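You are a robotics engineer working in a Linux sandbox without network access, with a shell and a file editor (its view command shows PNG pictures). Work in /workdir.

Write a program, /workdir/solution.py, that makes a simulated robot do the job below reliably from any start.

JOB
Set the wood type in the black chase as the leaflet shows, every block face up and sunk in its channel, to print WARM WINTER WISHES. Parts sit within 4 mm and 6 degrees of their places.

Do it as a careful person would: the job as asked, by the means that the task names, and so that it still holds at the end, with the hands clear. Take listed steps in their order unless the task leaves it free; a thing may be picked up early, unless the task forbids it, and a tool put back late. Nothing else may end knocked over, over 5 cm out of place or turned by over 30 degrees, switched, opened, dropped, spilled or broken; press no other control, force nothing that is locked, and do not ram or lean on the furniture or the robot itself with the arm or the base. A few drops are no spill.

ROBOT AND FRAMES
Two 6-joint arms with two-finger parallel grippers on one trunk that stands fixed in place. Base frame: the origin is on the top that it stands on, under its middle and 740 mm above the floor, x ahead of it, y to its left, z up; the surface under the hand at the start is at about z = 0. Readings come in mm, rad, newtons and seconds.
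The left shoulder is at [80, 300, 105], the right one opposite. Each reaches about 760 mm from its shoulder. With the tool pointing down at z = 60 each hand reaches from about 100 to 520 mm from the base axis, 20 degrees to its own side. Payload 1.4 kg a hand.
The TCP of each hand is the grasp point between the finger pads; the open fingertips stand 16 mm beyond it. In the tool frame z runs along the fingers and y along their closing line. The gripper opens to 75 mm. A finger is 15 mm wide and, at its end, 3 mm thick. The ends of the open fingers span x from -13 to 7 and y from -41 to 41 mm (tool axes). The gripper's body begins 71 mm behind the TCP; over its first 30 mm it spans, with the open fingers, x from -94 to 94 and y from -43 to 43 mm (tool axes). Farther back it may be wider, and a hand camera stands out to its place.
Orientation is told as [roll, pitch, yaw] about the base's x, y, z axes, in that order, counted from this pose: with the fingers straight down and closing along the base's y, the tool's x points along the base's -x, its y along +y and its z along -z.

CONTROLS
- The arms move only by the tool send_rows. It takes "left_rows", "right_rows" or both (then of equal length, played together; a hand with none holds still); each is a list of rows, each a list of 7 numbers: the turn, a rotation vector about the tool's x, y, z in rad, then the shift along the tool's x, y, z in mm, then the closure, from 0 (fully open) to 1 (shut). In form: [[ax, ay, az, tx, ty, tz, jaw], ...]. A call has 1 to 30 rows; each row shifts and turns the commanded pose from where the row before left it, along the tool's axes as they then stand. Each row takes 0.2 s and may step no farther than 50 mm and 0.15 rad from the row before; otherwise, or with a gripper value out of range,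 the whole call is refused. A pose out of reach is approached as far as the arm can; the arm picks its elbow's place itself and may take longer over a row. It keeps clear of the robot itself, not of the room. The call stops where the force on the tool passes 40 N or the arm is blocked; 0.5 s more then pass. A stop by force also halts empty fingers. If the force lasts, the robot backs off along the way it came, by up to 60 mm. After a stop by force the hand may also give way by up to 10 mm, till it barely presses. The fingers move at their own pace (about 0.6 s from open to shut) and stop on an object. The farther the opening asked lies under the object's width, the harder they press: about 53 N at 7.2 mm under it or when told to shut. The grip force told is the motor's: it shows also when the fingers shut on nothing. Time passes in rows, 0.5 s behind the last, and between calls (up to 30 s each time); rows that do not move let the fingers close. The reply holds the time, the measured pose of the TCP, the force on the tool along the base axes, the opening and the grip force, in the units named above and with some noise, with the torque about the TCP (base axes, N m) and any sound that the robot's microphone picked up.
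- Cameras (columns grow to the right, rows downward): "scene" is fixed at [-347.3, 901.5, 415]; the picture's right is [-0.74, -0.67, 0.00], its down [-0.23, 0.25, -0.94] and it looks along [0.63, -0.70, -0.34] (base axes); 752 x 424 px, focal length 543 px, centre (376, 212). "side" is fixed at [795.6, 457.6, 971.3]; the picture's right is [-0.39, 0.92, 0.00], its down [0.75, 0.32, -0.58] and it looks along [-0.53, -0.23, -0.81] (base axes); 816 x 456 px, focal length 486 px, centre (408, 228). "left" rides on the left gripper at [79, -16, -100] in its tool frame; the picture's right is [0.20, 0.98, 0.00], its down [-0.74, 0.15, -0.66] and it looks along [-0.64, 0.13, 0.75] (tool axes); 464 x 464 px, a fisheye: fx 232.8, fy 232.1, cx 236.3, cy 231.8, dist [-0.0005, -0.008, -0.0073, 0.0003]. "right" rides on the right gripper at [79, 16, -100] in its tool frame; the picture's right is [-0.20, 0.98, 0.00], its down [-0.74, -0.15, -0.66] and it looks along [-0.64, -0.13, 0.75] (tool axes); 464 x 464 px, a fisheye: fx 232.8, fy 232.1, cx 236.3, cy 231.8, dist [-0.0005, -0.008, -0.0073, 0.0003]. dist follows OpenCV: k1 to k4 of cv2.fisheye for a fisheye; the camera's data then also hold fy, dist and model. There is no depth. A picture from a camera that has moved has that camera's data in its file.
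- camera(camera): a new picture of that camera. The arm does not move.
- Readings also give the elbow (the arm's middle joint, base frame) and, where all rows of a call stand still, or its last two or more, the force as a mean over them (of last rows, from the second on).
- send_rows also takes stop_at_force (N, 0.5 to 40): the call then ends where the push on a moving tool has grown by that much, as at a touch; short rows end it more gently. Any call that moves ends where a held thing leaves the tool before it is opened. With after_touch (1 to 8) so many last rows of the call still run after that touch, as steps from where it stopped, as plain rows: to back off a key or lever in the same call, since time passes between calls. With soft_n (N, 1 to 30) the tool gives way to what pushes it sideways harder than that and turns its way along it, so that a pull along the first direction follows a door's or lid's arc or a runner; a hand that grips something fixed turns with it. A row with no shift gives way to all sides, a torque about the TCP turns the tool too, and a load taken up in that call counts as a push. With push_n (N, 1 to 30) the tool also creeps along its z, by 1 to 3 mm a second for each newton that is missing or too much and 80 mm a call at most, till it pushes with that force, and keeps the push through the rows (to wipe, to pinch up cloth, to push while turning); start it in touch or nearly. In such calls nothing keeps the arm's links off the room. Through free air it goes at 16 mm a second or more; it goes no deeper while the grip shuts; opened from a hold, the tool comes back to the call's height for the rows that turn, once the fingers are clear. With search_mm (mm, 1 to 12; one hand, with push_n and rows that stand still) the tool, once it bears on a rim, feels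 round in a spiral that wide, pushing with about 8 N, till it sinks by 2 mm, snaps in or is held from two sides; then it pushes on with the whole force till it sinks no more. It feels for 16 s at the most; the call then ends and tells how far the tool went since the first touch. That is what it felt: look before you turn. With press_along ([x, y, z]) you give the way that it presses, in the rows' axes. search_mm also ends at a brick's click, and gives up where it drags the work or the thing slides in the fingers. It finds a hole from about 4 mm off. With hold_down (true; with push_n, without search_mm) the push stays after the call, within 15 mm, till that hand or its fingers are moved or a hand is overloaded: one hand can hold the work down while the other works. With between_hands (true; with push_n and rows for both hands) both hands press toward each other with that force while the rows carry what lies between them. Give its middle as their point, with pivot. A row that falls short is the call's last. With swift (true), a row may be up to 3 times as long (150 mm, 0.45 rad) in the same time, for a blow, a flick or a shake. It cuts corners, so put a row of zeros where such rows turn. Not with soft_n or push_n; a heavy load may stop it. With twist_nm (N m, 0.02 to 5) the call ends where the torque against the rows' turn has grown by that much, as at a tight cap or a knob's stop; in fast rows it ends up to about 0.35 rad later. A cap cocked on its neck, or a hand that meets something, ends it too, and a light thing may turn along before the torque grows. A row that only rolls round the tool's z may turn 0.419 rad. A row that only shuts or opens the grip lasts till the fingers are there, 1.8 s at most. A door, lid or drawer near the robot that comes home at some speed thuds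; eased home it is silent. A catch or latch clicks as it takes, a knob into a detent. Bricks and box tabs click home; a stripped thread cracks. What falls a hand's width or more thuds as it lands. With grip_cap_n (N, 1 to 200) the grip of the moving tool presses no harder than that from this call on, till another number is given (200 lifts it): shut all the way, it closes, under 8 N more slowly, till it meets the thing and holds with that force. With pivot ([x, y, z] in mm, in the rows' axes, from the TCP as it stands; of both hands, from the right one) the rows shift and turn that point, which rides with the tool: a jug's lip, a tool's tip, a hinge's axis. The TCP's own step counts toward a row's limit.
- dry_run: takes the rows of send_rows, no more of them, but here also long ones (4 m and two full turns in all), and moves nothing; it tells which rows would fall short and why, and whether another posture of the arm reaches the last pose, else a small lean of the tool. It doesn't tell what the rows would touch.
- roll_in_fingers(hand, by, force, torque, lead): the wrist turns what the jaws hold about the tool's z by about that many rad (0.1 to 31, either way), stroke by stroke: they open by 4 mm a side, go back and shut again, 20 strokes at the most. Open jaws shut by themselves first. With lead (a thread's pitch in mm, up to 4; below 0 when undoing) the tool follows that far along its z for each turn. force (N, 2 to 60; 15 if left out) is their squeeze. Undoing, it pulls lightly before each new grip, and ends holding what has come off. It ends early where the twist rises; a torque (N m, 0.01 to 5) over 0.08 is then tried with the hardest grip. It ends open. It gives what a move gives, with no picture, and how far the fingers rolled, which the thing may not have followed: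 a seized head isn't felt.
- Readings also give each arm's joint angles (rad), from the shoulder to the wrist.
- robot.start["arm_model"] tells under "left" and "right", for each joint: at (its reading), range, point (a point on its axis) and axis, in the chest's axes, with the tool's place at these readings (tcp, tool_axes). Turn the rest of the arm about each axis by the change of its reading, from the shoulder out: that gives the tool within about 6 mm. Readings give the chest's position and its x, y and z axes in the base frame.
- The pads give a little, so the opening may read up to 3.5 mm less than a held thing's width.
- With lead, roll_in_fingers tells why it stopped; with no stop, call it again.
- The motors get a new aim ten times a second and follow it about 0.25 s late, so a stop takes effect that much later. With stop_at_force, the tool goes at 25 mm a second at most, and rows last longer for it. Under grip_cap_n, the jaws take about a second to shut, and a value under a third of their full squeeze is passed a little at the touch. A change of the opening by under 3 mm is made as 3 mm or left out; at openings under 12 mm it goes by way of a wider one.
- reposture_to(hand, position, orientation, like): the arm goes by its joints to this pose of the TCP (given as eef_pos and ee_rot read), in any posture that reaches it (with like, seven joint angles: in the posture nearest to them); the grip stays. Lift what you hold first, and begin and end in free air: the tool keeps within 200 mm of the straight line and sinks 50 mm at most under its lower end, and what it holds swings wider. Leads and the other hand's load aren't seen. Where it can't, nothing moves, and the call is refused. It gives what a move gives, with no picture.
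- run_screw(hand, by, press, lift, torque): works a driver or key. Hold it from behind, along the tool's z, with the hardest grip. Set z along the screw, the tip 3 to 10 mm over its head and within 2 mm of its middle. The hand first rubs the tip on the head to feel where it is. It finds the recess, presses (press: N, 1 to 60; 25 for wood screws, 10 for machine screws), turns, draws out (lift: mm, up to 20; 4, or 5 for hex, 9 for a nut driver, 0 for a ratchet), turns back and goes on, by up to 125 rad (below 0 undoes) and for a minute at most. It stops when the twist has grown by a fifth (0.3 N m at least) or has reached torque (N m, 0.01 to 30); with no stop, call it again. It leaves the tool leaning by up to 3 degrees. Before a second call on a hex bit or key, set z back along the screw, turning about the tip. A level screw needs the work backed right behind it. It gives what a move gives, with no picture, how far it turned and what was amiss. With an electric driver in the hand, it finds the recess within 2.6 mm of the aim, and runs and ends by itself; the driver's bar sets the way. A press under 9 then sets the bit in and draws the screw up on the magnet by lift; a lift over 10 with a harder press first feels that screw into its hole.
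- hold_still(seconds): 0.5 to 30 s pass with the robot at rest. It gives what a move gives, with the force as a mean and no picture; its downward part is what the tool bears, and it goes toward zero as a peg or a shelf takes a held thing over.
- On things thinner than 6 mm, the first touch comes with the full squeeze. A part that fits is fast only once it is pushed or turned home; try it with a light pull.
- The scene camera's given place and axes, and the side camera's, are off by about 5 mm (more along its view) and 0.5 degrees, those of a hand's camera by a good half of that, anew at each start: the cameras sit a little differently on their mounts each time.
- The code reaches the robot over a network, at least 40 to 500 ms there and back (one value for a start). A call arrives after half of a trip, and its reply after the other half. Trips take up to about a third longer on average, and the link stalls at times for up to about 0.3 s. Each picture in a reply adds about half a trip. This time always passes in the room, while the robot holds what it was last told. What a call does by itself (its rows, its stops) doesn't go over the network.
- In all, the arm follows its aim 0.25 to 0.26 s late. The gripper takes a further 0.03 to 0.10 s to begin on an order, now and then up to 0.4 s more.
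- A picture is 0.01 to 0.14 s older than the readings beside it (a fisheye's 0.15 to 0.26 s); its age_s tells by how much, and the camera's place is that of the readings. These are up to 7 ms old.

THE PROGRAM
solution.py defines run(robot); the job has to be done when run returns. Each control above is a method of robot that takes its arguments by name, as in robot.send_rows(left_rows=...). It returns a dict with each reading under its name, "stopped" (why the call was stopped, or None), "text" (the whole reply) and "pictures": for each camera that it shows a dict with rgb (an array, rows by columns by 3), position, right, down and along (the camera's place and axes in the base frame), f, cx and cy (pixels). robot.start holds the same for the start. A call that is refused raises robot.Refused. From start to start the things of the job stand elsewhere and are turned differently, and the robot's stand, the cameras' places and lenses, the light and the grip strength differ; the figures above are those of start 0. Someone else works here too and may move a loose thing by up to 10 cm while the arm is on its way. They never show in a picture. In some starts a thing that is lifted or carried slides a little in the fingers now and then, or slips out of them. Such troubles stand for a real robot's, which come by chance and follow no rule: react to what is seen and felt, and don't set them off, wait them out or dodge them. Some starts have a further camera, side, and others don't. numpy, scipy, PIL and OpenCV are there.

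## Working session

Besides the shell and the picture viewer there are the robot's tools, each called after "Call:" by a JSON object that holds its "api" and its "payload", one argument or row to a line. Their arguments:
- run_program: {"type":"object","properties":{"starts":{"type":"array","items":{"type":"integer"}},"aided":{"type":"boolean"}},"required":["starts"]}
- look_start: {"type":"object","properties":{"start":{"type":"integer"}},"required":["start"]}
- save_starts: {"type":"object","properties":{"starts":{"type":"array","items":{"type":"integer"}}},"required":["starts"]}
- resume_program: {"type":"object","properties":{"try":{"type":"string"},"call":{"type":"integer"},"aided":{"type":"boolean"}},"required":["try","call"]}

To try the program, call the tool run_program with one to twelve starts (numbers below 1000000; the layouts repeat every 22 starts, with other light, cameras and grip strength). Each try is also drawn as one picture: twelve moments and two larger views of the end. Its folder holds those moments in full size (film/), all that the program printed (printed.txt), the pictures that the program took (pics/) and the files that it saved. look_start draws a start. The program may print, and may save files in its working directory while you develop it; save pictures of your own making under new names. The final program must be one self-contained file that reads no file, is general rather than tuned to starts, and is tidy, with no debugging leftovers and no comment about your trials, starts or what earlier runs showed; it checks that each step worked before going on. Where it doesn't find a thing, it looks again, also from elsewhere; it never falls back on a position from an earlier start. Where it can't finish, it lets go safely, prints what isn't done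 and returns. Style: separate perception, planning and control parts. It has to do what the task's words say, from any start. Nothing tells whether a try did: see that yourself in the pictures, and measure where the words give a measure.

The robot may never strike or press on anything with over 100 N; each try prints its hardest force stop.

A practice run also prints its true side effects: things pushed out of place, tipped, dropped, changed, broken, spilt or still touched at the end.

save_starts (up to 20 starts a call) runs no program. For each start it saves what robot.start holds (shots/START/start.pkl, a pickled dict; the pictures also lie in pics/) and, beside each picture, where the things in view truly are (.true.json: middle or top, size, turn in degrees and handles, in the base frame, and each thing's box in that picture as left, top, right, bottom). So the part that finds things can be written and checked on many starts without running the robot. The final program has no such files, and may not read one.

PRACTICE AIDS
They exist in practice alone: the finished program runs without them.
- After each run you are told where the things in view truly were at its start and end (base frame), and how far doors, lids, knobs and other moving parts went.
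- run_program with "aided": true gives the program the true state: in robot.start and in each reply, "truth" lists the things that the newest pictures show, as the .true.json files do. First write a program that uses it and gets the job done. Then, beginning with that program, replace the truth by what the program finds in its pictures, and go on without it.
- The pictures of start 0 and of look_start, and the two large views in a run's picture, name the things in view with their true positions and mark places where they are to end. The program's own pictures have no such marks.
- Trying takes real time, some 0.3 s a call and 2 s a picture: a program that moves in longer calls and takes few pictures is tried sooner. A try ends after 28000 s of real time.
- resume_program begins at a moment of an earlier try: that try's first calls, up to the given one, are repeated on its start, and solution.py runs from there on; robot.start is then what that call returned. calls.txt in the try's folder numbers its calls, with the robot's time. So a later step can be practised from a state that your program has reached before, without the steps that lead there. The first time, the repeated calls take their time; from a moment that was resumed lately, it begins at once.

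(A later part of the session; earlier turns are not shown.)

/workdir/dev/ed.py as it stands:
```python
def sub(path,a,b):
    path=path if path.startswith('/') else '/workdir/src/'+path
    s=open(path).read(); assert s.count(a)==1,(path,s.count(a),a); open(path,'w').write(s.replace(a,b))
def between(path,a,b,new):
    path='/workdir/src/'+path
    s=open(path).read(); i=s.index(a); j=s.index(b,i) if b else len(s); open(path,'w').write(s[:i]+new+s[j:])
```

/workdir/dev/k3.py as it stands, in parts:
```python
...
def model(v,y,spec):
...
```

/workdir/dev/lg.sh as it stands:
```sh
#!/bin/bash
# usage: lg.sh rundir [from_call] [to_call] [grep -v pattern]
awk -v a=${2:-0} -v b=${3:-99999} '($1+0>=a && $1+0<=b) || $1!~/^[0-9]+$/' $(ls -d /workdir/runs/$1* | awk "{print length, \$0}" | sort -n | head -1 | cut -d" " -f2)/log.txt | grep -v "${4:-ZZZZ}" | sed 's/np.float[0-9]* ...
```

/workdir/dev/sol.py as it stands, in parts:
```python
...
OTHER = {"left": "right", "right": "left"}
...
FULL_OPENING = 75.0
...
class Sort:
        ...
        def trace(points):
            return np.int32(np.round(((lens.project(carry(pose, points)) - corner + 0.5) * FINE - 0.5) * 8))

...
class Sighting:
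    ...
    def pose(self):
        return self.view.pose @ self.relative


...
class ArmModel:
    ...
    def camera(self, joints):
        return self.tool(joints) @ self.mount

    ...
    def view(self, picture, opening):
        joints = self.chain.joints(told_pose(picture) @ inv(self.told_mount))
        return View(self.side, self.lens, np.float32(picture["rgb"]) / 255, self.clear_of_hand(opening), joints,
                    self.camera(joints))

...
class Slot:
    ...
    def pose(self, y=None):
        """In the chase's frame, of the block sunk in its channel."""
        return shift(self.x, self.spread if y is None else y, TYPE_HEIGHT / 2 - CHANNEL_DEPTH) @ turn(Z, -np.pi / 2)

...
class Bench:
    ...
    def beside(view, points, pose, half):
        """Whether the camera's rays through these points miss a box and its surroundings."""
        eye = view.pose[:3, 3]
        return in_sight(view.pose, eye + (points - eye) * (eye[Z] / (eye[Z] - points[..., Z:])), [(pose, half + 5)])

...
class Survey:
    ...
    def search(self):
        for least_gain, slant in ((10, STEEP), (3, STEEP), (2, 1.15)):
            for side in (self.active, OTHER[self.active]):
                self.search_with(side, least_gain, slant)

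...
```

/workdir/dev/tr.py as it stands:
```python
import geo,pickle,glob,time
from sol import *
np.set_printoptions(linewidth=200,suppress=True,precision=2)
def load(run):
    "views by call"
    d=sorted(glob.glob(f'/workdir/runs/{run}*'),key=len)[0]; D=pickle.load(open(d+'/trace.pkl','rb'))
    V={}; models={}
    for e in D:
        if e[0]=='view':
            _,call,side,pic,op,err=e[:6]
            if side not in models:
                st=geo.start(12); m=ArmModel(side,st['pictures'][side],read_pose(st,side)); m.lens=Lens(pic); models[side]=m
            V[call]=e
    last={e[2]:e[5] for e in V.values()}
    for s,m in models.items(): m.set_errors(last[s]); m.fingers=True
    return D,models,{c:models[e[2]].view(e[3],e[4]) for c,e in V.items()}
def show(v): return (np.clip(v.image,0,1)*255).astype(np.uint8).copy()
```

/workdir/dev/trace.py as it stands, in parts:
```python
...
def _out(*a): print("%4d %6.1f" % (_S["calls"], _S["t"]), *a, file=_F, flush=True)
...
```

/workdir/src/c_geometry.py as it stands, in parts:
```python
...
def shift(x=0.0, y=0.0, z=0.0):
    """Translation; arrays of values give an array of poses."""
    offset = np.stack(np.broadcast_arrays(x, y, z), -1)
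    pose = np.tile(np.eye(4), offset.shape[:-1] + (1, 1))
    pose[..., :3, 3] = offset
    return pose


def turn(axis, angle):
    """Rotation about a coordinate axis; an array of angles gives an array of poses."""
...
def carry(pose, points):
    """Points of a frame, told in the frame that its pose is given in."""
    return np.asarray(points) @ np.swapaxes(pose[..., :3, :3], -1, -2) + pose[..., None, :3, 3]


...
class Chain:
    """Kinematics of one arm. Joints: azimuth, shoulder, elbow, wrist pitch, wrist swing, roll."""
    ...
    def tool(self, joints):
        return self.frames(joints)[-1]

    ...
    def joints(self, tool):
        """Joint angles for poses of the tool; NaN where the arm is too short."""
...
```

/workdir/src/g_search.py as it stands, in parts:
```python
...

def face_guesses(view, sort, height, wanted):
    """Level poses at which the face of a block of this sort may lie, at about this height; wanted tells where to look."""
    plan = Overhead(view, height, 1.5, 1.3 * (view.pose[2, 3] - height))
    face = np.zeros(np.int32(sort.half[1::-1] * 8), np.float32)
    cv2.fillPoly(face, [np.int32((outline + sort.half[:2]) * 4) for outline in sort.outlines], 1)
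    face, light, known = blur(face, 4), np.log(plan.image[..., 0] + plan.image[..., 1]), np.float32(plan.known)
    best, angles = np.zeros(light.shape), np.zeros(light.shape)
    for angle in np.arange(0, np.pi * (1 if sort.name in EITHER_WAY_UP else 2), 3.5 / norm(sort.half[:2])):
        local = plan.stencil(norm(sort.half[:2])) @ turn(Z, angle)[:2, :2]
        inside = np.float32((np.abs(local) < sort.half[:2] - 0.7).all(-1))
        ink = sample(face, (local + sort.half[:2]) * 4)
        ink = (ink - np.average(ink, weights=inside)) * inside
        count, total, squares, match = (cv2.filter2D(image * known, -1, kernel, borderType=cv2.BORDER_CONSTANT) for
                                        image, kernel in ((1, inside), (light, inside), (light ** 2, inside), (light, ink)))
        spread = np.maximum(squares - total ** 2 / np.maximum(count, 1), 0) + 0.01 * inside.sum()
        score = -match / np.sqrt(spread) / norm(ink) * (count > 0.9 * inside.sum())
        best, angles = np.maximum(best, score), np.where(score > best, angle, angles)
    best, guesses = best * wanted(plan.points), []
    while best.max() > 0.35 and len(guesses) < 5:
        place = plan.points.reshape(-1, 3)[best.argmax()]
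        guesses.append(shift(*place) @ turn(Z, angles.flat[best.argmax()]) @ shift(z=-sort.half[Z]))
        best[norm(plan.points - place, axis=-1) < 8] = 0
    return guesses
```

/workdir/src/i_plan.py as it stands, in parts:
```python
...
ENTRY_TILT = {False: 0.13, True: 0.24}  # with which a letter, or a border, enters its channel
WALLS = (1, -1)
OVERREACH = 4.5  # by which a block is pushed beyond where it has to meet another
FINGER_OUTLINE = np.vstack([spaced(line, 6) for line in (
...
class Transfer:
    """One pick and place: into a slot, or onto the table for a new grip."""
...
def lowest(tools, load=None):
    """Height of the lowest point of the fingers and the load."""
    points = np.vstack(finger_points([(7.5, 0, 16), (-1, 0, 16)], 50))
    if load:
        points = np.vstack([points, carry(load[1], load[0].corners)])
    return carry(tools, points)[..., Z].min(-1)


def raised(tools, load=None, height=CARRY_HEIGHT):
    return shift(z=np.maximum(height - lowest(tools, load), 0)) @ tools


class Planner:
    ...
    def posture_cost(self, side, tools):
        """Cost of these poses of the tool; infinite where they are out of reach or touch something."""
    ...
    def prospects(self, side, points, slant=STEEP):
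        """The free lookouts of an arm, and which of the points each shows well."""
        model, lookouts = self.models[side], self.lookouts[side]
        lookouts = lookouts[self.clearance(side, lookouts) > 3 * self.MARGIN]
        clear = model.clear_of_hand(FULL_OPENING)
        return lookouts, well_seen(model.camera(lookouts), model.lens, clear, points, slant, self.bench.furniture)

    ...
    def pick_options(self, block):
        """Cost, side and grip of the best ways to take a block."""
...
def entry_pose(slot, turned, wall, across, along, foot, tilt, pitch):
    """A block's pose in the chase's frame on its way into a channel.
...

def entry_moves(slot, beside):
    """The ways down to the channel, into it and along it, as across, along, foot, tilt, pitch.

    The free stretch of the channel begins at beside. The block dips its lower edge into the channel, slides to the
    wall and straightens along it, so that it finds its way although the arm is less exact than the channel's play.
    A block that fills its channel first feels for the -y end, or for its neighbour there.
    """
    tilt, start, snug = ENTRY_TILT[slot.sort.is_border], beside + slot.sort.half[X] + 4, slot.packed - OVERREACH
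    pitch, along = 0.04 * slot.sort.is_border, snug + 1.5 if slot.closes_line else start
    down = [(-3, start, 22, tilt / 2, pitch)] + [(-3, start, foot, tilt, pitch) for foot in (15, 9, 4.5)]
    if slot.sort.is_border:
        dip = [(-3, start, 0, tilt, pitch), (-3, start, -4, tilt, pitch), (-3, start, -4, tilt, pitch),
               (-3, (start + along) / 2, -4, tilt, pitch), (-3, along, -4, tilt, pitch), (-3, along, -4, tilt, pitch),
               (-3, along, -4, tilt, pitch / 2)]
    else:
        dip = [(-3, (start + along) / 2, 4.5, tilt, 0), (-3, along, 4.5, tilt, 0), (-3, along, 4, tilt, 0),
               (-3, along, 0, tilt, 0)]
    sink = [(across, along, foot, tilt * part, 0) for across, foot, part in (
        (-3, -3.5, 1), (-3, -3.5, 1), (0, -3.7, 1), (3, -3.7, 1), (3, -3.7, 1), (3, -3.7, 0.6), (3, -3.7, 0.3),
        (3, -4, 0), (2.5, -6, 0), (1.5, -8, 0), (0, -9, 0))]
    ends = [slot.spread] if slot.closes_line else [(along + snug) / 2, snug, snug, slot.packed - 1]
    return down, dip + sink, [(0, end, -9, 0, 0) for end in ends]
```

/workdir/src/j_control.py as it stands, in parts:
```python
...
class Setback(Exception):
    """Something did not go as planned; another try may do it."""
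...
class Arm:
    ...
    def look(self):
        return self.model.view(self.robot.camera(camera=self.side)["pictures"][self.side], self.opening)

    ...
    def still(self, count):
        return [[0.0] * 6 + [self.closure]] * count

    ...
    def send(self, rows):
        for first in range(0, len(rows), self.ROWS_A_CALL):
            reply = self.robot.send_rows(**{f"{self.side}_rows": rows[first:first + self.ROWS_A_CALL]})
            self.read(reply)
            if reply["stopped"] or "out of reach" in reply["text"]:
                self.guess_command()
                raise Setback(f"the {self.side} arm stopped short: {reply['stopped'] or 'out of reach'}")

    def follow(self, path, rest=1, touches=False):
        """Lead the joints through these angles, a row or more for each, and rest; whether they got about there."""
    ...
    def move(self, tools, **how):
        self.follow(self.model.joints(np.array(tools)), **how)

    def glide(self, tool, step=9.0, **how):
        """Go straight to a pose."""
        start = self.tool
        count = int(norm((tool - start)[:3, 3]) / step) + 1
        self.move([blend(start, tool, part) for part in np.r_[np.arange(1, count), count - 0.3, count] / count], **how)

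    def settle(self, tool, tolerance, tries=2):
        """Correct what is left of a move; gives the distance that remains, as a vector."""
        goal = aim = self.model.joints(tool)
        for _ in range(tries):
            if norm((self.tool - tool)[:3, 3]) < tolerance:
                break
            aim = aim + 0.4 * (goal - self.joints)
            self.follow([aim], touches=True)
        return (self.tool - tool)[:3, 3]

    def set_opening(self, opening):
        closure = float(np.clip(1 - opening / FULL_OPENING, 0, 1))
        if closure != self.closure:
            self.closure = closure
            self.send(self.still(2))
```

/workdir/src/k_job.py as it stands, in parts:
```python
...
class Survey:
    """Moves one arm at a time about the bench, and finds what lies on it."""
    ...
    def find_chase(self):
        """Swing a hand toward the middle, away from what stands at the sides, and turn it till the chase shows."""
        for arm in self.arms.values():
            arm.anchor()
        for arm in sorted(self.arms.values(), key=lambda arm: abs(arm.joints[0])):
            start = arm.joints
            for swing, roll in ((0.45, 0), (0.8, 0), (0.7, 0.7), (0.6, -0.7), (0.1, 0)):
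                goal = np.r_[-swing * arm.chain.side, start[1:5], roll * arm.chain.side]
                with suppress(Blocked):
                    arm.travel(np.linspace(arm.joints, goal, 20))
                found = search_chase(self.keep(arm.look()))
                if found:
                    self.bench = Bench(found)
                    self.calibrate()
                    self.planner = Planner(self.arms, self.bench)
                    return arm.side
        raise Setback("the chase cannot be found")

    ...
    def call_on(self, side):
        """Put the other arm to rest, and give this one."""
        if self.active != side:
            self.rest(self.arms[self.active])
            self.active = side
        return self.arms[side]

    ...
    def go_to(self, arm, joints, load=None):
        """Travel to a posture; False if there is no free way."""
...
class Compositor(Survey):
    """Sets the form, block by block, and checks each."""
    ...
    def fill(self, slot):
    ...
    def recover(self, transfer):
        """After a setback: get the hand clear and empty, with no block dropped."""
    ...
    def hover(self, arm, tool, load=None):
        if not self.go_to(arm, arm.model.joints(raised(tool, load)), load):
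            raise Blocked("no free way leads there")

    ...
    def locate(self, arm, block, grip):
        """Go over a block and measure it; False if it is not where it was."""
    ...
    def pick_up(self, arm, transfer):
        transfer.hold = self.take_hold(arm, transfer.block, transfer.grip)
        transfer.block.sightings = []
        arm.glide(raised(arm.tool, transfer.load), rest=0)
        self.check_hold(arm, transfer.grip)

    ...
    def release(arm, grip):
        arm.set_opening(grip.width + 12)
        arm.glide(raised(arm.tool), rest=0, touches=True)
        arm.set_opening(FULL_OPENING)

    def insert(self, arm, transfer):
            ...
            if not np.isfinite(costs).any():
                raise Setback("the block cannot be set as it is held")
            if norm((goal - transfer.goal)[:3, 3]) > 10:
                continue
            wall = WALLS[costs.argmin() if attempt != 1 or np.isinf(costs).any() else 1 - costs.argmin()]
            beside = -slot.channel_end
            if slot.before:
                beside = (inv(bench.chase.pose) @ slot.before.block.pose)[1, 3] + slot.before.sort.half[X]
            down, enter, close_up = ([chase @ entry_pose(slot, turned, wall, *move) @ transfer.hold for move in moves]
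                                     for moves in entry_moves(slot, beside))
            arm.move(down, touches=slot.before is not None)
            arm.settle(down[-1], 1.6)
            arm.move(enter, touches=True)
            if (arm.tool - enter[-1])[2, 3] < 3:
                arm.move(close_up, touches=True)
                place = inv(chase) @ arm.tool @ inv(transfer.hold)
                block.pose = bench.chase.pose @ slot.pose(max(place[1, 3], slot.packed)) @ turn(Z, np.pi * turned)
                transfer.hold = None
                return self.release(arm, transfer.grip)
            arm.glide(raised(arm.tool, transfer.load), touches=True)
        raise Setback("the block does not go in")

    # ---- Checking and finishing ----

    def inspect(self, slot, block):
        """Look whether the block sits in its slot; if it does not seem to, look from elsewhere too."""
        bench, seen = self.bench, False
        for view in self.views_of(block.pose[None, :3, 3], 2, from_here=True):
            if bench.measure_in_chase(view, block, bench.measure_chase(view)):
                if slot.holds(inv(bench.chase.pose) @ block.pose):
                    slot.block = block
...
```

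```bash
cd /workdir/dev; cat > v3.py <<'EOF'
from tr import *
import sys,os,re
R=[]
for d in sorted(glob.glob('/workdir/runs/%s_*'%sys.argv[1])):
    if not os.path.exists(d+'/trace.pkl'): continue
    s=int(d.split('start')[1].split('_')[0]); D=pickle.load(open(d+'/trace.pkl','rb'))
    one={int(l[:4]) for l in open(d+'/log.txt') if re.search(r'mv \w 1 .* T$',l)}
    for side in OTHER:
        ch=Chain(1 if side=='left' else -1); M=[e for e in D if e[0]=='move' and e[2]==side]
        for p,e in zip(M,M[1:]):
            if e[1] in one and e[1]==p[1]+1:
                R.append(np.r_[s,e[1],norm(ch.tool(e[4])[:2,3]-ch.root[:2]),(e[5]-p[5])*1e3,(e[4]-p[4])*1e3,p[6],e[6],(e[3]-p[4])*1e3])
R=np.array(R); print(len(R))
for j in range(6):
    dc,dr,p0,p1,want=(R[:,3+6*k+j] for k in range(5))
    for name,m in (('same',(p0==p1)&(dc!=0)),('rev',(p0!=p1)),('none',dc==0)):
        if m.sum()>3: print(j,name,m.sum(),'dc %.1f want %.1f got %.1f±%.1f  stuck %.2f  got-want %.1f±%.1f'%((dc*p1)[m].mean(),(want*p1)[m].mean(),(dr*p1)[m].mean(),(dr*p1)[m].std(),(np.abs(dr[m])<1).mean(),((dr-want)*p1)[m].mean(),((dr-want)*p1)[m].std()))
np.set_printoptions(precision=0)
for r in R[R[:,2]>500][:22]: print(r[:3],'dc',r[4:7],'got',r[10:13],'want',r[28:31],'p',r[16:19],r[22:25])
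EOF
python3 v3.py 017
```

```text
335
0 same 121 dc 4.2 want 6.6 got 3.7±4.9  stuck 0.28  got-want -2.9±3.1
0 rev 123 dc 10.7 want 4.9 got 5.2±2.7  stuck 0.02  got-want 0.3±2.6
0 none 91 dc 0.0 want -0.0 got 0.4±1.4  stuck 0.59  got-want 0.5±1.5
1 same 169 dc 4.5 want 15.3 got 4.6±6.3  stuck 0.17  got-want -10.7±15.7
1 rev 127 dc 29.9 want 11.8 got 7.0±6.0  stuck 0.10  got-want -4.8±5.9
1 none 39 dc 0.0 want -0.1 got 1.9±2.9  stuck 0.44  got-want 2.0±3.1
2 same 165 dc 5.6 want 16.5 got 7.8±9.1  stuck 0.15  got-want -8.8±14.4
2 rev 137 dc 23.2 want 9.9 got 7.4±8.2  stuck 0.10  got-want -2.5±6.3
2 none 33 dc 0.0 want -0.3 got 2.6±3.1  stuck 0.21  got-want 2.8±3.1
3 same 156 dc 4.7 want 17.1 got 6.2±6.7  stuck 0.15  got-want -10.9±18.7
3 rev 144 dc 21.6 want 7.3 got 9.0±6.3  stuck 0.03  got-want 1.8±4.5
3 none 35 dc 0.0 want -0.1 got 2.5±3.8  stuck 0.17  got-want 2.5±3.7
4 same 158 dc 1.6 want 7.7 got 2.9±4.0  stuck 0.29  got-want -4.8±6.3
4 rev 99 dc 17.1 want 4.8 got 4.8±2.8  stuck 0.03  got-want -0.0±5.1
4 none 78 dc 0.0 want -0.1 got 0.6±1.5  stuck 0.49  got-want 0.7±1.6
5 same 92 dc 5.1 want 7.8 got 5.5±6.3  stuck 0.21  got-want -2.3±4.5
5 rev 166 dc 17.4 want 6.2 got 6.9±3.9  stuck 0.04  got-want 0.7±3.8
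5 none 77 dc 0.0 want -0.1 got 1.9±2.2  stuck 0.43  got-want 2.0±2.3
[ 27. 485. 545.] dc [ 0.  5. -4.] got [ -5.  15. -13.] want [  0.  13. -12.] p [-1.  1. -1.] [-1.  1. -1.]
[ 28. 593. 557.] dc [-5. 20. -7.] got [-13.  58. -10.] want [-16.  69. -24.] p [-1.  1. -1.] [-1.  1. -1.]
[ 28. 594. 561.] dc [ 1. -4. -3.] got [-11.  -9.  -7.] want [ -2.   8. -16.] p [-1.  1. -1.] [-1.  1. -1.]
[ 31. 468. 506.] dc [27.  1. -2.] got [ 0.  6. -4.] want [ 6.  2. -5.] p [-1.  1. -1.] [ 1.  1. -1.]
[ 31. 565. 540.] dc [ 4.  0. -1.] got [ 7. -0.  1.] want [10. -0. -2.] p [ 1.  1. -1.] [ 1.  1. -1.]
[ 36.  93. 501.] dc [-16.   2.  -6.] got [-19.  18. -14.] want [-23.   3. -13.] p [-1.  1. -1.] [-1.  1. -1.]
[ 36.  94. 505.] dc [  1. -31.  24.] got [ -1. -36.  17.] want [ -2. -22.   3.] p [-1.  1. -1.] [-1. -1.  1.]
[ 36. 104. 510.] dc [ 42. -28.  25.] got [  9. -16.  11.] want [ 17. -14.  10.] p [-1.  1. -1.] [ 1. -1.  1.]
[ 36. 105. 509.] dc [  2.  24. -22.] got [  7.  21. -17.] want [10.  4. -2.] p [ 1. -1.  1.] [ 1.  1. -1.]
[ 40. 600. 529.] dc [  4. -19.   0.] got [ 7. -5. -5.] want [ 9. -2.  0.] p [ 1.  1. -1.] [ 1. -1. -1.]
[ 40. 601. 524.] dc [-0. 20. 17.] got [-3. 22. -2.] want [2. 4. 8.] p [ 1. -1. -1.] [1. 1. 1.]
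```

```bash
cd /workdir/dev; grep -l "left the tool" /workdir/runs/*/log.txt; grep -h "left the tool" /workdir/runs/*/log.txt | cut -c1-150; for r in 29 36; do c=$(grep -m1 "left the tool" /workdir/runs/017_start$r/log.txt | awk '{print $1}'); W=150 ./lg.sh 017_start$r $((c-8)) $((c+1)) "study\|TEXT"; done; for r in 24 27 28 29 31 33 35 36 37 38 39 40; do echo -n "$r: "; grep -h " held " /workdir/runs/017_start$r/log.txt | python3 -c "
import sys,re
for l in sys.stdin:
    m=re.search(r'held (\S) (\w+) \((.*?)\)',l)
    if not m: continue
    v=[float(x) for x in m[3].replace('|','').split()]
    if m[2]=='False' or v[2]<-3 and abs(v[0])<abs(v[2])*.7 or max(map(abs,v[3:]))>4 or abs(v[0])>4.5: print(l[:4].strip(),m[1],m[2][0],[round(x) for x in v],end='; ')
print()"; done
```

```text
/workdir/runs/017_start29/log.txt
/workdir/runs/017_start36/log.txt
 168  295.8 STOP stopped in row 30 (left hand): the held thing left the tool; the commanded pose is now the measured one time_s: 295.8 left_eef_pos: [
 168  295.8 SETBACK <run_path>.Setback: the left arm stopped short: stopped in row 30 (left hand): the held thing left the tool; the commanded pose is
  81  152.9 STOP stopped in row 6 (left hand): the held thing left the tool; the commanded pose is now the measured one time_s: 152.9 left_eef_pos: [4
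  81  152.9 SETBACK <run_path>.Setback: the left arm stopped short: stopped in row 6 (left hand): the held thing left the tool; the commanded pose is 
 128  218.4 STOP stopped in row 5 (left hand): the held thing left the tool; the commanded pose is now the measured one time_s: 218.4 left_eef_pos: [1
 128  218.4 SETBACK <run_path>.Setback: the left arm stopped short: stopped in row 5 (left hand): the held thing left the tool; the commanded pose is 
 160 282.6 open 52.0 52.1
 162 284.3 mv l 4 [371. 507. 30.] err [ 1.1 -0.6 1.6] [-2 -4 0 -2 -2 5] F [0.2, -0.7, 1.2] w 52.1 
 163 285.3 mv l 1 [370. 507. 28.] err [ 0. -0.7 0.7] [-1 -2 0 2 0 -2] F [-0.2, -0.4, 0.6] w 52.1 T
 164 287.0 open 0 33.1
 166 288.9 mv l 6 [368. 505. 62.] err [-0.8 -0.7 -3.2] [ 0 3 9 -6 0 0] F [0.0, -0.5, -2.9] w 33.1 
 168 295.8 STOP stopped in row 30 (left hand): the held thing left the tool; the commanded pose is now the measured one time_s: 295.8 left_eef_pos: [3
 168 295.8 SETBACK <run_path>.Setback: the left arm stopped short: stopped in row 30 (left hand): the held thing left the tool; the commanded pose is 
 169 297.0 mv l 2 [397. 162. 66.] err [0. 0.5 0.1] [ 0 0 1 0 2 -2] F [0.3, 0.1, 0.2] w 0.0 T
 74 146.0 mv l 19 [430. 463. 58.] err [-1.9 -0.5 2.4] [ 1 -5 -2 11 0 -1] F [-3.4, -2.2, -0.7] w 74.9 
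 75 146.0 sight = ((0.099), (1.0), '(1.2 1.9 1.1 | -3.1 0.2 0.2)')
 76 147.8 open 35.0 35.0
 78 149.6 mv l 5 [430. 464. 28.] err [ 0.4 -0.5 -0.1] [-2 3 -4 4 1 -6] F [-0.5, -0.4, 2.6] w 35.0 
 79 150.8 open 0 15.7
 81 152.9 STOP stopped in row 6 (left hand): the held thing left the tool; the commanded pose is now the measured one time_s: 152.9 left_eef_pos: [419
 81 152.9 SETBACK <run_path>.Setback: the left arm stopped short: stopped in row 6 (left hand): the held thing left the tool; the commanded pose is no
 82 154.1 mv l 2 [429. 464. 64.] err [-0.7 -1. -3.4] [-1 2 10 -7 0 -1] F [-1.5, -1.4, -0.7] w 0.0 T
24: 422 E T [4, -1, 6, -1, -5, 1]; 
27: 338 W T [-2, 0, -3, 0, 0, 0]; 375 I T [0, 0, 0, 0, -5, 0]; 491 W T [0, 0, -2, -4, 0, 0]; 
28: 232 R T [-2, 0, -2, 1, 4, 0]; 
29: 
31: 642 H T [1, -1, -1, -23, 0, -1]; 
33: 
35: 
36: 
37: 309 I T [1, 0, -1, 0, 4, 1]; 457 I T [0, 0, 2, 5, 0, -1]; 
38: 
39: 
40: 775 E T [5, -1, 1, 0, 0, 0]; 
```

```bash
cd /workdir/dev; cat > v4.py <<'EOF'
from tr import *
import sys,os,re
R=[]
for d in sorted(glob.glob('/workdir/runs/%s_*'%sys.argv[1])):
    if not os.path.exists(d+'/trace.pkl'): continue
    s=int(d.split('start')[1].split('_')[0]); D=pickle.load(open(d+'/trace.pkl','rb'))
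    for side in OTHER:
        ch=Chain(1 if side=='left' else -1); M=[e for e in D if e[0]=='move' and e[2]==side]
        for p,e in zip(M,M[1:]):
            a,b,c=ch.tool(np.array([p[4],e[3],e[4]]))[:,:3,3]
            if not p[7] and not e[7] and norm((b-a)[:2])<15 and b[2]<a[2]-8 and np.abs(p[4]-p[3]).max()<.04 and np.abs(e[4]-e[3]).max()<.04:
                R.append(np.r_[(p[4]-p[3])*1e3,(e[4]-e[3])*1e3,p[6],e[6],(e[3]-p[4])*1e3,(e[5]-e[4])*1e3,s,(c-b)[2]])
R=np.array(R); print(len(R))
for j in range(6):
    e0,e1,p0,p1,mv,ld=(R[:,6*k+j] for k in range(6))
    for name,m in (('same',(p0==p1)&(np.abs(mv)>5)),('rev',(p0!=p1)&(np.abs(mv)>5))):
        print(j,name,m.sum(),'prev err*dir %.1f±%.1f  err*dir %.1f±%.1f corr %.2f  corr(size) %.2f'%((e0*p0)[m].mean(),(e0*p0)[m].std(),(e1*p1)[m].mean(),(e1*p1)[m].std(),np.corrcoef(e0[m],e1[m])[0,1],np.corrcoef(np.abs(mv[m]),(e1*p1)[m])[0,1]))
np.set_printoptions(precision=0)
for r in R[R[:,-1]<-4.2]: print(r[-2:],'prev',r[1:4],r[13:16],'err',r[7:10],'mv',r[25:28],'lead',r[31:34])
EOF
python3 v4.py 017
```

```text
318
0 same 111 prev err*dir -1.4±3.1  err*dir -0.4±3.1 corr 0.50  corr(size) 0.04
0 rev 49 prev err*dir 1.9±3.9  err*dir -0.7±3.1 corr 0.54  corr(size) -0.15
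1 same 181 prev err*dir 0.1±5.3  err*dir 0.2±5.5 corr 0.45  corr(size) 0.45
1 rev 131 prev err*dir 0.2±5.8  err*dir 1.0±7.0 corr 0.41  corr(size) 0.10
2 same 132 prev err*dir 1.3±5.9  err*dir -0.4±5.6 corr 0.35  corr(size) 0.02
2 rev 186 prev err*dir 0.1±8.1  err*dir -0.3±6.3 corr 0.37  corr(size) 0.06
3 same 178 prev err*dir 2.0±4.9  err*dir -0.8±5.4 corr 0.32  corr(size) -0.11
3 rev 140 prev err*dir 1.4±5.9  err*dir -2.0±5.2 corr 0.13  corr(size) 0.10
4 same 56 prev err*dir -1.6±5.1  err*dir -2.2±3.3 corr 0.34  corr(size) -0.09
4 rev 83 prev err*dir 5.2±5.2  err*dir -1.9±2.9 corr 0.59  corr(size) 0.08
5 same 96 prev err*dir -1.7±4.0  err*dir 0.2±3.7 corr 0.29  corr(size) -0.06
5 rev 106 prev err*dir 1.1±4.3  err*dir 1.1±4.7 corr 0.24  corr(size) 0.05
[27. -6.] prev [-6. 16. -5.] [ 1. -1.  1.] err [  9.  10. -13.] mv [-192.  384. -378.] lead [ 4.  0. -2.]
[27. -5.] prev [ 2.  1. -5.] [ 1. -1. -1.] err [7. 6. 3.] mv [-129.  293. -281.] lead [  6.   1. -10.]
[29. -4.] prev [-3.  5. -5.] [ 1. -1.  1.] err [ 7.  7. -6.] mv [ -99.  222. -225.] lead [ 4. -2. -4.]
[31. -5.] prev [ 2. -8.  3.] [ 1. -1. -1.] err [12.  2. -3.] mv [-212.  392. -411.] lead [-3.  6. -6.]
[33. -7.] prev [  0.   7. -11.] [ 1. -1.  1.] err [19. -3.  2.] mv [ -51.  163. -141.] lead [ -8.  10. -12.]
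[33. -7.] prev [  9. -13.   0.] [ 1. -1.  1.] err [20. -3.  5.] mv [-259.  504. -465.] lead [ -6.   9. -12.]
[36. -4.] prev [-3.  7. -2.] [ 1. -1.  1.] err [-0. 16. -8.] mv [-202.  363. -393.] lead [ 12. -10.  -1.]
[36. -8.] prev [-0. 15. -5.] [ 1. -1.  1.] err [16. -2.  9.] mv [ -26.  156. -141.] lead [-29.  10. -20.]
[40. -7.] prev [ 7. -9.  7.] [ 1. -1.  1.] err [13.  8. -6.] mv [-207.  393. -390.] lead [-3. -2. -2.]
[40. -6.] prev [3. 0. 2.] [-1. -1.  1.] err [16. -0.  0.] mv [-126.  282. -266.] lead [-6.  5. -6.]
[40. -4.] prev [-2.  0.  0.] [ 1. -1.  1.] err [ 8.  5. -6.] mv [-116.  274. -260.] lead [3. 0. 0.]
```

```bash
cd /workdir/dev; cat > /tmp/e.py <<'EOF'
import sys; sys.path.insert(0,'/workdir/dev')
from ed import *
between('i_plan.py','def entry_moves(',None,'''def entry_moves(slot, beside):
    """The ways over the channel, down to it, into it and along it, as across, along, foot, tilt, pitch.

    The free stretch of the channel begins at beside. The block dips its lower edge into the channel, slides to the
    wall and straightens along it, so that it finds its way although the arm is less exact than the channel's play.
    A block that fills its channel first feels for the -y end, or for its neighbour there.
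    """
    tilt, start, snug = ENTRY_TILT[slot.sort.is_border], beside + slot.sort.half[X] + BERTH, slot.packed - OVERREACH
    pitch, along = 0.04 * slot.sort.is_border, snug + 1.5 if slot.closes_line else start
    over = [(-4, start, 22, tilt / 2, pitch), (-4, start, 17, tilt, pitch), (-4, start, 15, tilt, pitch)]
    down = [(-4, start, foot, tilt, pitch) for foot in (9, 4, 2)]
    dip = [(-4, start, foot, tilt, pitch) for foot in (-2, -5, -5) if slot.sort.is_border]
    foot = -5 if slot.sort.is_border else 2
    dip += [(-4, y, foot, tilt, pitch) for y in np.r_[np.linspace(start, along, 4)[1:], along] if slot.closes_line]
    dip.append((-4, along, min(foot, -2), tilt, pitch / 2))
    sink = [(across, along, foot, tilt * part, 0) for across, foot, part in (
        (-4, -5, 1), (-4, -6, 1), (-4, -6, 1), (0, -6, 1), (3.5, -6, 1), (3.5, -6, 1), (3.5, -6, 0.6), (3.5, -6, 0.3),
        (3.5, -6, 0), (2.5, -7.5, 0), (1.5, -8.5, 0), (0, -9, 0))]
    ends = [slot.spread] if slot.closes_line else [*np.linspace(along, snug, 4)[1:], snug, slot.packed - 1]
    return over, down, dip + sink, [(0, end, -9, 0, 0) for end in ends]
''')
sub('i_plan.py','OVERREACH = 4.5','BERTH = 9.0  # that a block gives its neighbour on its way down\nOVERREACH = 4.5')
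between('j_control.py','    def settle(','    def set_opening(','''    def miss(self, tool, tolerance):
        """How far the tool is off a pose, as a vector; if that is much, once it has stopped creeping."""
        for _ in range(4):
            before = self.tool
            if norm((before - tool)[:3, 3]) > tolerance:
                self.send(self.still(1))
            if norm((self.tool - before)[:3, 3]) < 1:
                break
        return (self.tool - tool)[:3, 3]

    def settle(self, tool, tolerance, tries=3):
        """Correct what is left of a move; gives the miss that remains."""
        goal = aim = self.model.joints(tool)
        for _ in range(tries):
            if norm(self.miss(tool, tolerance)) <= tolerance:
                break
            aim = aim + 0.4 * np.clip(goal - self.joints, -0.02, 0.02)
            self.follow([aim], touches=True)
            tolerance += 0.4
        return (self.tool - tool)[:3, 3]

''')
between('k_job.py','            down, enter, close_up = (','    # ---- Checking and finishing','''            over, down, enter, close_up = (
                raised(np.array([chase @ entry_pose(slot, turned, wall, *move) @ transfer.hold for move in moves]),
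                       height=chase[2, 3] + 1) for moves in entry_moves(slot, beside))
            arm.move(over)
            arm.settle(over[-1], 2)
            arm.move(down, touches=True)
            if arm.miss(down[-1], 4.5)[Z] < 4.5:
                arm.move(enter, touches=True)
                depth = chase[2, 3] - lowest(enter[-1], transfer.load)
                if arm.miss(enter[-1], 0.55 * depth)[Z] < 0.55 * depth:
                    arm.move(close_up, touches=True)
                    place = inv(chase) @ arm.tool @ inv(transfer.hold)
                    block.pose = bench.chase.pose @ slot.pose(max(place[1, 3], slot.packed)) @ turn(Z, np.pi * turned)
                    transfer.hold = None
                    return self.release(arm, transfer.grip)
            arm.glide(raised(arm.tool, transfer.load), touches=True)
        raise Setback("the block does not go in")

''')
sub('k_job.py','''        if found:
            transfer.hold = inv(found.pose) @ tool
''','''        if found:
            transfer.hold = inv(halfway_in_depth(found, tool @ inv(transfer.hold))) @ tool
''')
sub('g_search.py','def face_guesses(','''def halfway_in_depth(sighting, expected):
    """A sighted pose, moved a little toward the expected one along the line of sight, which a picture tells least well."""
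    ray = (sighting.pose - sighting.view.pose)[:3, 3] / norm(sighting.relative[:3, 3])
    return shift(*ray * np.clip((expected - sighting.pose)[:3, 3] @ ray / 2, -2, 2)) @ sighting.pose


def face_guesses(''')
EOF
python3 /tmp/e.py
cat > x3.py <<'EOF'


# practice: set some blocks, then drop others on purpose and look at them
def _dump(s, tag, place, block):
    pts = place + np.array([(0, 0, 0), (25, 0, 0), (-25, 0, 0), (0, 25, 0), (0, -25, 0)])
    calls = [v.call for v in s.views_around(pts, 4)]
    b = s.bench
    _D.append(("drop", tag, block.sort.name, place, calls, b.chase.pose, b.leaflet, [(k.sort.name, k.pose) for k in b.blocks]))
def _views_around(self, points, count):
    middle, taken = points.mean(0), []
    for side in (self.active, OTHER[self.active]):
        lookouts, seen = self.planner.prospects(side, points, 1.3)
        rays = self.models[side].camera(lookouts)[:, :3, 3] - middle
        costs = np.where(seen.all(1), norm(rays, axis=1), np.inf)
        rays /= norm(rays, axis=1, keepdims=True)
        for _ in range(count + 4):
            alike = np.max([rays @ ray for ray in taken] + [np.zeros(len(rays))], 0)
            total = np.where(alike < 0.93, costs + 500 * alike + 10 * norm(lookouts - self.arms[side].joints, axis=1), np.inf)
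            if len(taken) == count or not np.isfinite(total).any(): break
            best = total.argmin(); costs[norm(lookouts - lookouts[best], axis=1) < 0.3] = np.inf
            if self.go_to(self.call_on(side), lookouts[best]):
                taken.append(rays[best]); yield self.arms[side].look()
Survey.views_around = _views_around
def _set_form(s):
    b = s.bench; rng = np.random.default_rng(int(abs(b.chase.pose[1, 3]) * 10))
    n = (0, 2, 5, 8, 11, 13)[int(abs(s.arms["left"].robot.start["left_eef_pos"][2]) * 10) % 6]
    _out("FILL", n)
    for slot in b.slots[:n]: s.fill(slot)
    places = [carry(b.chase.pose, [(x, y, 10)])[0] for x, y in ((55, -55), (-55, 55), (55, 55), (-55, -55))]
    done = 0
    for k in sorted(b.loose, key=lambda k: (not k.sort.is_border, rng.random())):
        if done >= 8 or not k.sure or k not in b.blocks: continue
        opts = s.planner.pick_options(k)
        if not opts or opts[0][0] > 3: continue
        _, side, grip = opts[0]; on = bool(places) and (done % 2 == 0)
        goal = shift(*(places[0][:2] + rng.normal(0, 12, 2)), 11.5) if on else None
        T = Transfer(k, side, grip, None, 0)
        try:
            arm = s.call_on(side)
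            if not s.locate(arm, k, grip): continue
            s.pick_up(arm, T)
            hold = T.hold
            if on:
                tools = raised(goal @ turn(Z, rng.uniform(0, 6.3, 60)) @ turn(X, rng.uniform(-.35, .35, 60)) @ turn(Y, rng.uniform(-.6, .6, 60) * (not k.sort.is_border)) @ hold, T.load)
            else:
                tools = raised(k.pose @ turn(X, rng.uniform(.4, .8, 60) * rng.choice((-1, 1), 60)) @ turn(Y, rng.uniform(-.7, .7, 60) * (not k.sort.is_border)) @ hold, T.load)
            tools = tools[s.planner.posture_cost(side, tools) < 2]
            if not len(tools): s.recover(T); continue
            s.hover(arm, tools[0], T.load)
            place = (arm.tool @ inv(hold))[:3, 3] * (1, 1, 0) + (0, 0, 25 if on else 12)
            arm.set_opening(FULL_OPENING); T.hold = None
            b.blocks.remove(k); done += 1
            if on: places.pop(0)
            _out("DROPPED", k.sort.name, on, place)
            _dump(s, on, place, k)
        except Setback as e:
            s.recover(T)
Compositor.set_form = _set_form
EOF
cat x1.py; python3 build.py trace x1.py x3.py; python3 p1.py 0
```

```text
Compositor.TRIES=6
0 220 [[206.0, 355.0], [206.0, -355.0]] =l =r *l Wl Arl Rl Ml{-1} *l Wl Il Nrl Tl El Rl Wll Il7l s h e s 8
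```

Call:
{"api": "run_program", "payload": {
  "starts": [46,49,50,53,55,62],
  "aided": true
}}

```text
start 46: the program ran to its end; ended at 467 s after 286 calls; force stops 0; side effects: none; picture: runs/018_start46/film.png
truly, at the start (base frame, mm): diamond border block middle [441.0, 146.0, 12.0], turned -95.0 degrees; diamond border block middle [442.0, -314.0, 12.0], turned -88.0 degrees; star block middle [216.0, -359.0, 12.0], turned -124.0 degrees; letter w block middle [522.0, -382.0, 12.0], turned -61.0 degrees; letter a block middle [327.0, -322.0, 12.0], turned 50.0 degrees; letter r block middle [358.0, 355.0, 12.0], turned -155.0 degrees; letter m block middle [327.0, 280.0, 12.0], turned -74.0 degrees; star block middle [211.0, -236.0, 12.0], turned 69.0 degrees; letter w block middle [343.0, 110.0, 12.0], turned -32.0 degrees; letter i block middle [364.0, -456.0, 12.0], turned 172.0 degrees; letter n block middle [267.0, -417.0, 12.0], turned 26.0 degrees; letter t block middle [143.0, -160.0, 12.0], turned 163.0 degrees; letter e block middle [82.0, -118.0, 12.0], turned 10.0 degrees; letter r block middle [68.0, 125.0, 12.0], turned 141.0 degrees; letter w block middle [226.0, 125.0, 12.0], turned -172.0 degrees; letter i block middle [151.0, 35.0, 12.0], turned 99.0 degrees
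truly, at the end (base frame, mm): 
The form is set.

start 49: the program ran to its end; ended at 538 s after 344 calls; force stops 0; side effects: none; picture: runs/018_start49/film.png
truly, at the start (base frame, mm): diamond border block middle [450.0, 451.0, 12.0], turned -105.0 degrees; diamond border block middle [555.0, -248.0, 12.0], turned 44.0 degrees; star block middle [175.0, -224.0, 12.0], turned 7.0 degrees; letter w block middle [267.0, -360.0, 12.0], turned 0.0 degrees; letter a block middle [125.0, -28.0, 12.0], turned -88.0 degrees; letter r block middle [124.0, 558.0, 12.0], turned 134.0 degrees; letter m block middle [98.0, 484.0, 12.0], turned -35.0 degrees; star block middle [30.0, -119.0, 12.0], turned 30.0 degrees; letter w block middle [348.0, 379.0, 12.0], turned -79.0 degrees; letter i block middle [357.0, -207.0, 12.0], turned -95.0 degrees; letter n block middle [144.0, 170.0, 12.0], turned -76.0 degrees; letter t block middle [248.0, -49.0, 12.0], turned -68.0 degrees; letter e block middle [389.0, 315.0, 12.0], turned -92.0 degrees; letter r block middle [225.0, 442.0, 12.0], turned -57.0 degrees; letter w block middle [602.0, 357.0, 12.0], turned -161.0 degrees; letter i block middle [322.0, 437.0, 12.0], turned -89.0 degrees
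truly, at the end (base frame, mm): diamond border block middle [437.0, 119.0, 15.0], turned 90.0 degrees; diamond border block middle [232.0, 121.0, 15.0], turned 90.0 degrees; star block middle [175.0, -224.0, 12.0], turned 7.0 degrees; letter w block middle [273.0, -341.0, 12.0], turned -108.0 degrees; letter a block middle [275.0, 146.0, 21.0], turned 0.0 degrees; letter r block middle [390.0, 194.0, 18.0], turned -173.0 degrees; letter m block middle [85.0, 471.0, 12.0], turned -20.0 degrees; star block middle [30.0, -119.0, 12.0], turned 30.0 degrees; letter w block middle [348.0, 379.0, 12.0], turned -79.0 degrees; letter i block middle [357.0, -207.0, 12.0], turned -95.0 degrees; letter n block middle [144.0, 170.0, 12.0], turned -76.0 degrees; letter t block middle [248.0, -49.0, 12.0], turned -68.0 degrees; letter e block middle [389.0, 272.0, 13.0], turned 48.0 degrees; letter r block middle [225.0, 442.0, 12.0], turned -57.0 degrees; letter w block middle [602.0, 357.0, 12.0], turned -161.0 degrees; letter i block middle [405.0, 498.0, 8.0], turned 2.0 degrees
The form is set.

start 50: the program ran to its end; ended at 2703 s after 1324 calls; force stops 0; side effects: none; picture: runs/018_start50/film.png
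truly, at the start (base frame, mm): diamond border block middle [418.0, 514.0, 12.0], turned -78.0 degrees; diamond border block middle [413.0, -182.0, 12.0], turned 113.0 degrees; star block middle [166.0, -86.0, 12.0], turned 134.0 degrees; letter w block middle [232.0, -156.0, 12.0], turned 115.0 degrees; letter a block middle [105.0, 23.0, 12.0], turned 174.0 degrees; letter r block middle [152.0, 295.0, 12.0], turned 120.0 degrees; letter m block middle [57.0, 517.0, 12.0], turned 142.0 degrees; star block middle [324.0, -177.0, 12.0], turned 23.0 degrees; letter w block middle [217.0, 474.0, 12.0], turned -15.0 degrees; letter i block middle [392.0, -27.0, 12.0], turned -51.0 degrees; letter n block middle [117.0, 114.0, 12.0], turned -38.0 degrees; letter t block middle [246.0, 51.0, 12.0], turned 117.0 degrees; letter e block middle [307.0, 461.0, 12.0], turned -14.0 degrees; letter r block middle [305.0, 521.0, 12.0], turned -103.0 degrees; letter w block middle [275.0, 374.0, 12.0], turned -178.0 degrees; letter i block middle [331.0, 589.0, 12.0], turned 118.0 degrees
truly, at the end (base frame, mm): diamond border block middle [418.0, 514.0, 12.0], turned -78.0 degrees; diamond border block middle [438.0, 219.0, 15.0], turned 90.0 degrees; star block middle [166.0, -86.0, 12.0], turned 134.0 degrees; letter w block middle [232.0, -156.0, 12.0], turned 115.0 degrees; letter a block middle [105.0, 23.0, 12.0], turned 174.0 degrees; letter r block middle [152.0, 295.0, 12.0], turned 120.0 degrees; letter m block middle [57.0, 517.0, 12.0], turned 142.0 degrees; star block middle [324.0, -177.0, 12.0], turned 23.0 degrees; letter w block middle [217.0, 474.0, 12.0], turned -15.0 degrees; letter i block middle [392.0, -27.0, 12.0], turned -51.0 degrees; letter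 n block middle [117.0, 114.0, 12.0], turned -38.0 degrees; letter t block middle [246.0, 51.0, 12.0], turned 117.0 degrees; letter e block middle [307.0, 461.0, 12.0], turned -14.0 degrees; letter r block middle [305.0, 521.0, 12.0], turned -103.0 degrees; letter w block middle [275.0, 374.0, 12.0], turned -178.0 degrees; letter i block middle [331.0, 589.0, 12.0], turned 118.0 degrees
Not done: the near border could not be set. Still open: near border, * of *WARM*, W of *WARM*, A of *WARM*, R of *WARM*, M of *WARM*, * of *WARM*, W of WINTER, I of WINTER, N of WINTER, T of WINTER, E of WINTER, R of WINTER, W of WISHES, I of WISHES, S of WISHES, H of WISHES, E of WISHES, S of WISHES.

start 53: the program ran to its end; ended at 535 s after 332 calls; force stops 0; side effects: none; picture: runs/018_start53/film.png
truly, at the start (base frame, mm): diamond border block middle [399.0, 46.0, 12.0], turned 101.0 degrees; diamond border block middle [436.0, -498.0, 12.0], turned -87.0 degrees; star block middle [385.0, -392.0, 12.0], turned -135.0 degrees; letter w block middle [228.0, -649.0, 12.0], turned 103.0 degrees; letter a block middle [221.0, -444.0, 12.0], turned -54.0 degrees; letter r block middle [535.0, 121.0, 12.0], turned 78.0 degrees; letter m block middle [147.0, -95.0, 12.0], turned 160.0 degrees; star block middle [237.0, -386.0, 12.0], turned -121.0 degrees; letter w block middle [432.0, 214.0, 12.0], turned -152.0 degrees; letter i block middle [114.0, -504.0, 12.0], turned -178.0 degrees; letter n block middle [300.0, -548.0, 12.0], turned -132.0 degrees; letter t block middle [374.0, -588.0, 12.0], turned -39.0 degrees; letter e block middle [349.0, 193.0, 12.0], turned 126.0 degrees; letter r block middle [262.0, 17.0, 12.0], turned -1.0 degrees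; letter w block middle [108.0, -21.0, 12.0], turned 125.0 degrees; letter i block middle [548.0, 69.0, 12.0], turned 98.0 degrees
truly, at the end (base frame, mm): 
The form is set.

start 55: the program ran to its end; ended at 857 s after 438 calls; force stops 0; side effects: none; picture: runs/018_start55/film.png
truly, at the start (base frame, mm): diamond border block middle [446.0, 237.0, 12.0], turned 120.0 degrees; diamond border block middle [476.0, -486.0, 12.0], turned 148.0 degrees; star block middle [288.0, -309.0, 12.0], turned 8.0 degrees; letter w block middle [346.0, -358.0, 12.0], turned 72.0 degrees; letter a block middle [157.0, -175.0, 12.0], turned -78.0 degrees; letter r block middle [36.0, 80.0, 12.0], turned -14.0 degrees; letter m block middle [269.0, 251.0, 12.0], turned -86.0 degrees; star block middle [475.0, -387.0, 12.0], turned -176.0 degrees; letter w block middle [341.0, 154.0, 12.0], turned -100.0 degrees; letter i block middle [119.0, -414.0, 12.0], turned 114.0 degrees; letter n block middle [260.0, -536.0, 12.0], turned 163.0 degrees; letter t block middle [250.0, -366.0, 12.0], turned -16.0 degrees; letter e block middle [151.0, 89.0, 12.0], turned 34.0 degrees; letter r block middle [85.0, 19.0, 12.0], turned 97.0 degrees; letter w block middle [86.0, -95.0, 12.0], turned 95.0 degrees; letter i block middle [206.0, 96.0, 12.0], turned 58.0 degrees
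truly, at the end (base frame, mm): diamond border block middle [233.0, -80.0, 15.0], turned 90.0 degrees; diamond border block middle [437.0, -81.0, 15.0], turned -90.0 degrees; star block middle [390.0, -165.0, 15.0], turned 90.0 degrees; letter w block middle [390.0, -132.0, 15.0], turned -90.0 degrees; letter a block middle [391.0, -94.0, 15.0], turned -90.0 degrees; letter r block middle [36.0, 80.0, 12.0], turned -14.0 degrees; letter m block middle [272.0, 253.0, 12.0], turned -83.0 degrees; star block middle [338.0, -138.0, 14.0], turned 0.0 degrees; letter w block middle [388.0, -21.0, 20.0], turned -85.0 degrees; letter i block middle [119.0, -414.0, 12.0], turned 114.0 degrees; letter n block middle [275.0, -518.0, 17.0], turned -132.0 degrees; letter t block middle [273.0, -177.0, 27.0], turned -172.0 degrees; letter e block middle [166.0, 144.0, 17.0], turned -89.0 degrees; letter r block middle [85.0, 19.0, 12.0], turned 97.0 degrees; letter w block middle [165.0, -80.0, 12.0], turned 93.0 degrees; letter i block middle [208.0, 95.0, 12.0], turned 57.0 degrees
The form is set.

start 62: the program ran to its end; ended at 952 s after 607 calls; force stops 0; side effects: none; picture: runs/018_start62/film.png
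truly, at the start (base frame, mm): diamond border block middle [461.0, 397.0, 12.0], turned -101.0 degrees; diamond border block middle [421.0, -306.0, 12.0], turned -14.0 degrees; star block middle [105.0, 2.0, 12.0], turned -45.0 degrees; letter w block middle [105.0, 113.0, 12.0], turned 132.0 degrees; letter a block middle [449.0, -121.0, 12.0], turned -62.0 degrees; letter r block middle [300.0, 291.0, 12.0], turned 0.0 degrees; letter m block middle [303.0, 507.0, 12.0], turned -8.0 degrees; star block middle [241.0, -43.0, 12.0], turned -158.0 degrees; letter w block middle [581.0, 387.0, 12.0], turned 101.0 degrees; letter i block middle [209.0, -201.0, 12.0], turned 107.0 degrees; letter n block middle [373.0, -108.0, 12.0], turned -178.0 degrees; letter t block middle [180.0, -129.0, 12.0], turned 160.0 degrees; letter e block middle [125.0, 238.0, 12.0], turned 128.0 degrees; letter r block middle [350.0, 416.0, 12.0], turned -41.0 degrees; letter w block middle [236.0, 420.0, 12.0], turned 24.0 degrees; letter i block middle [219.0, 540.0, 12.0], turned -149.0 degrees
truly, at the end (base frame, mm): diamond border block middle [437.0, 121.0, 15.0], turned 90.0 degrees; diamond border block middle [232.0, 121.0, 15.0], turned 90.0 degrees; star block middle [390.0, 35.0, 15.0], turned -90.0 degrees; letter w block middle [335.0, 51.0, 15.0], turned -90.0 degrees; letter a block middle [391.0, 105.0, 15.0], turned -90.0 degrees; letter r block middle [390.0, 135.0, 15.0], turned -90.0 degrees; letter m block middle [390.0, 170.0, 15.0], turned -90.0 degrees; star block middle [390.0, 204.0, 15.0], turned -89.0 degrees; letter w block middle [279.0, 149.0, 20.0], turned 77.0 degrees; letter i block middle [334.0, 81.0, 15.0], turned 90.0 degrees; letter n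 block middle [335.0, 107.0, 15.0], turned -90.0 degrees; letter t block middle [207.0, -148.0, 14.0], turned 41.0 degrees; letter e block middle [125.0, 238.0, 12.0], turned 128.0 degrees; letter r block middle [411.0, 62.0, 38.0], turned -30.0 degrees; letter w block middle [391.0, 68.0, 15.0], turned -90.0 degrees; letter i block middle [282.0, 51.0, 18.0], turned -47.0 degrees
The form is set.
```

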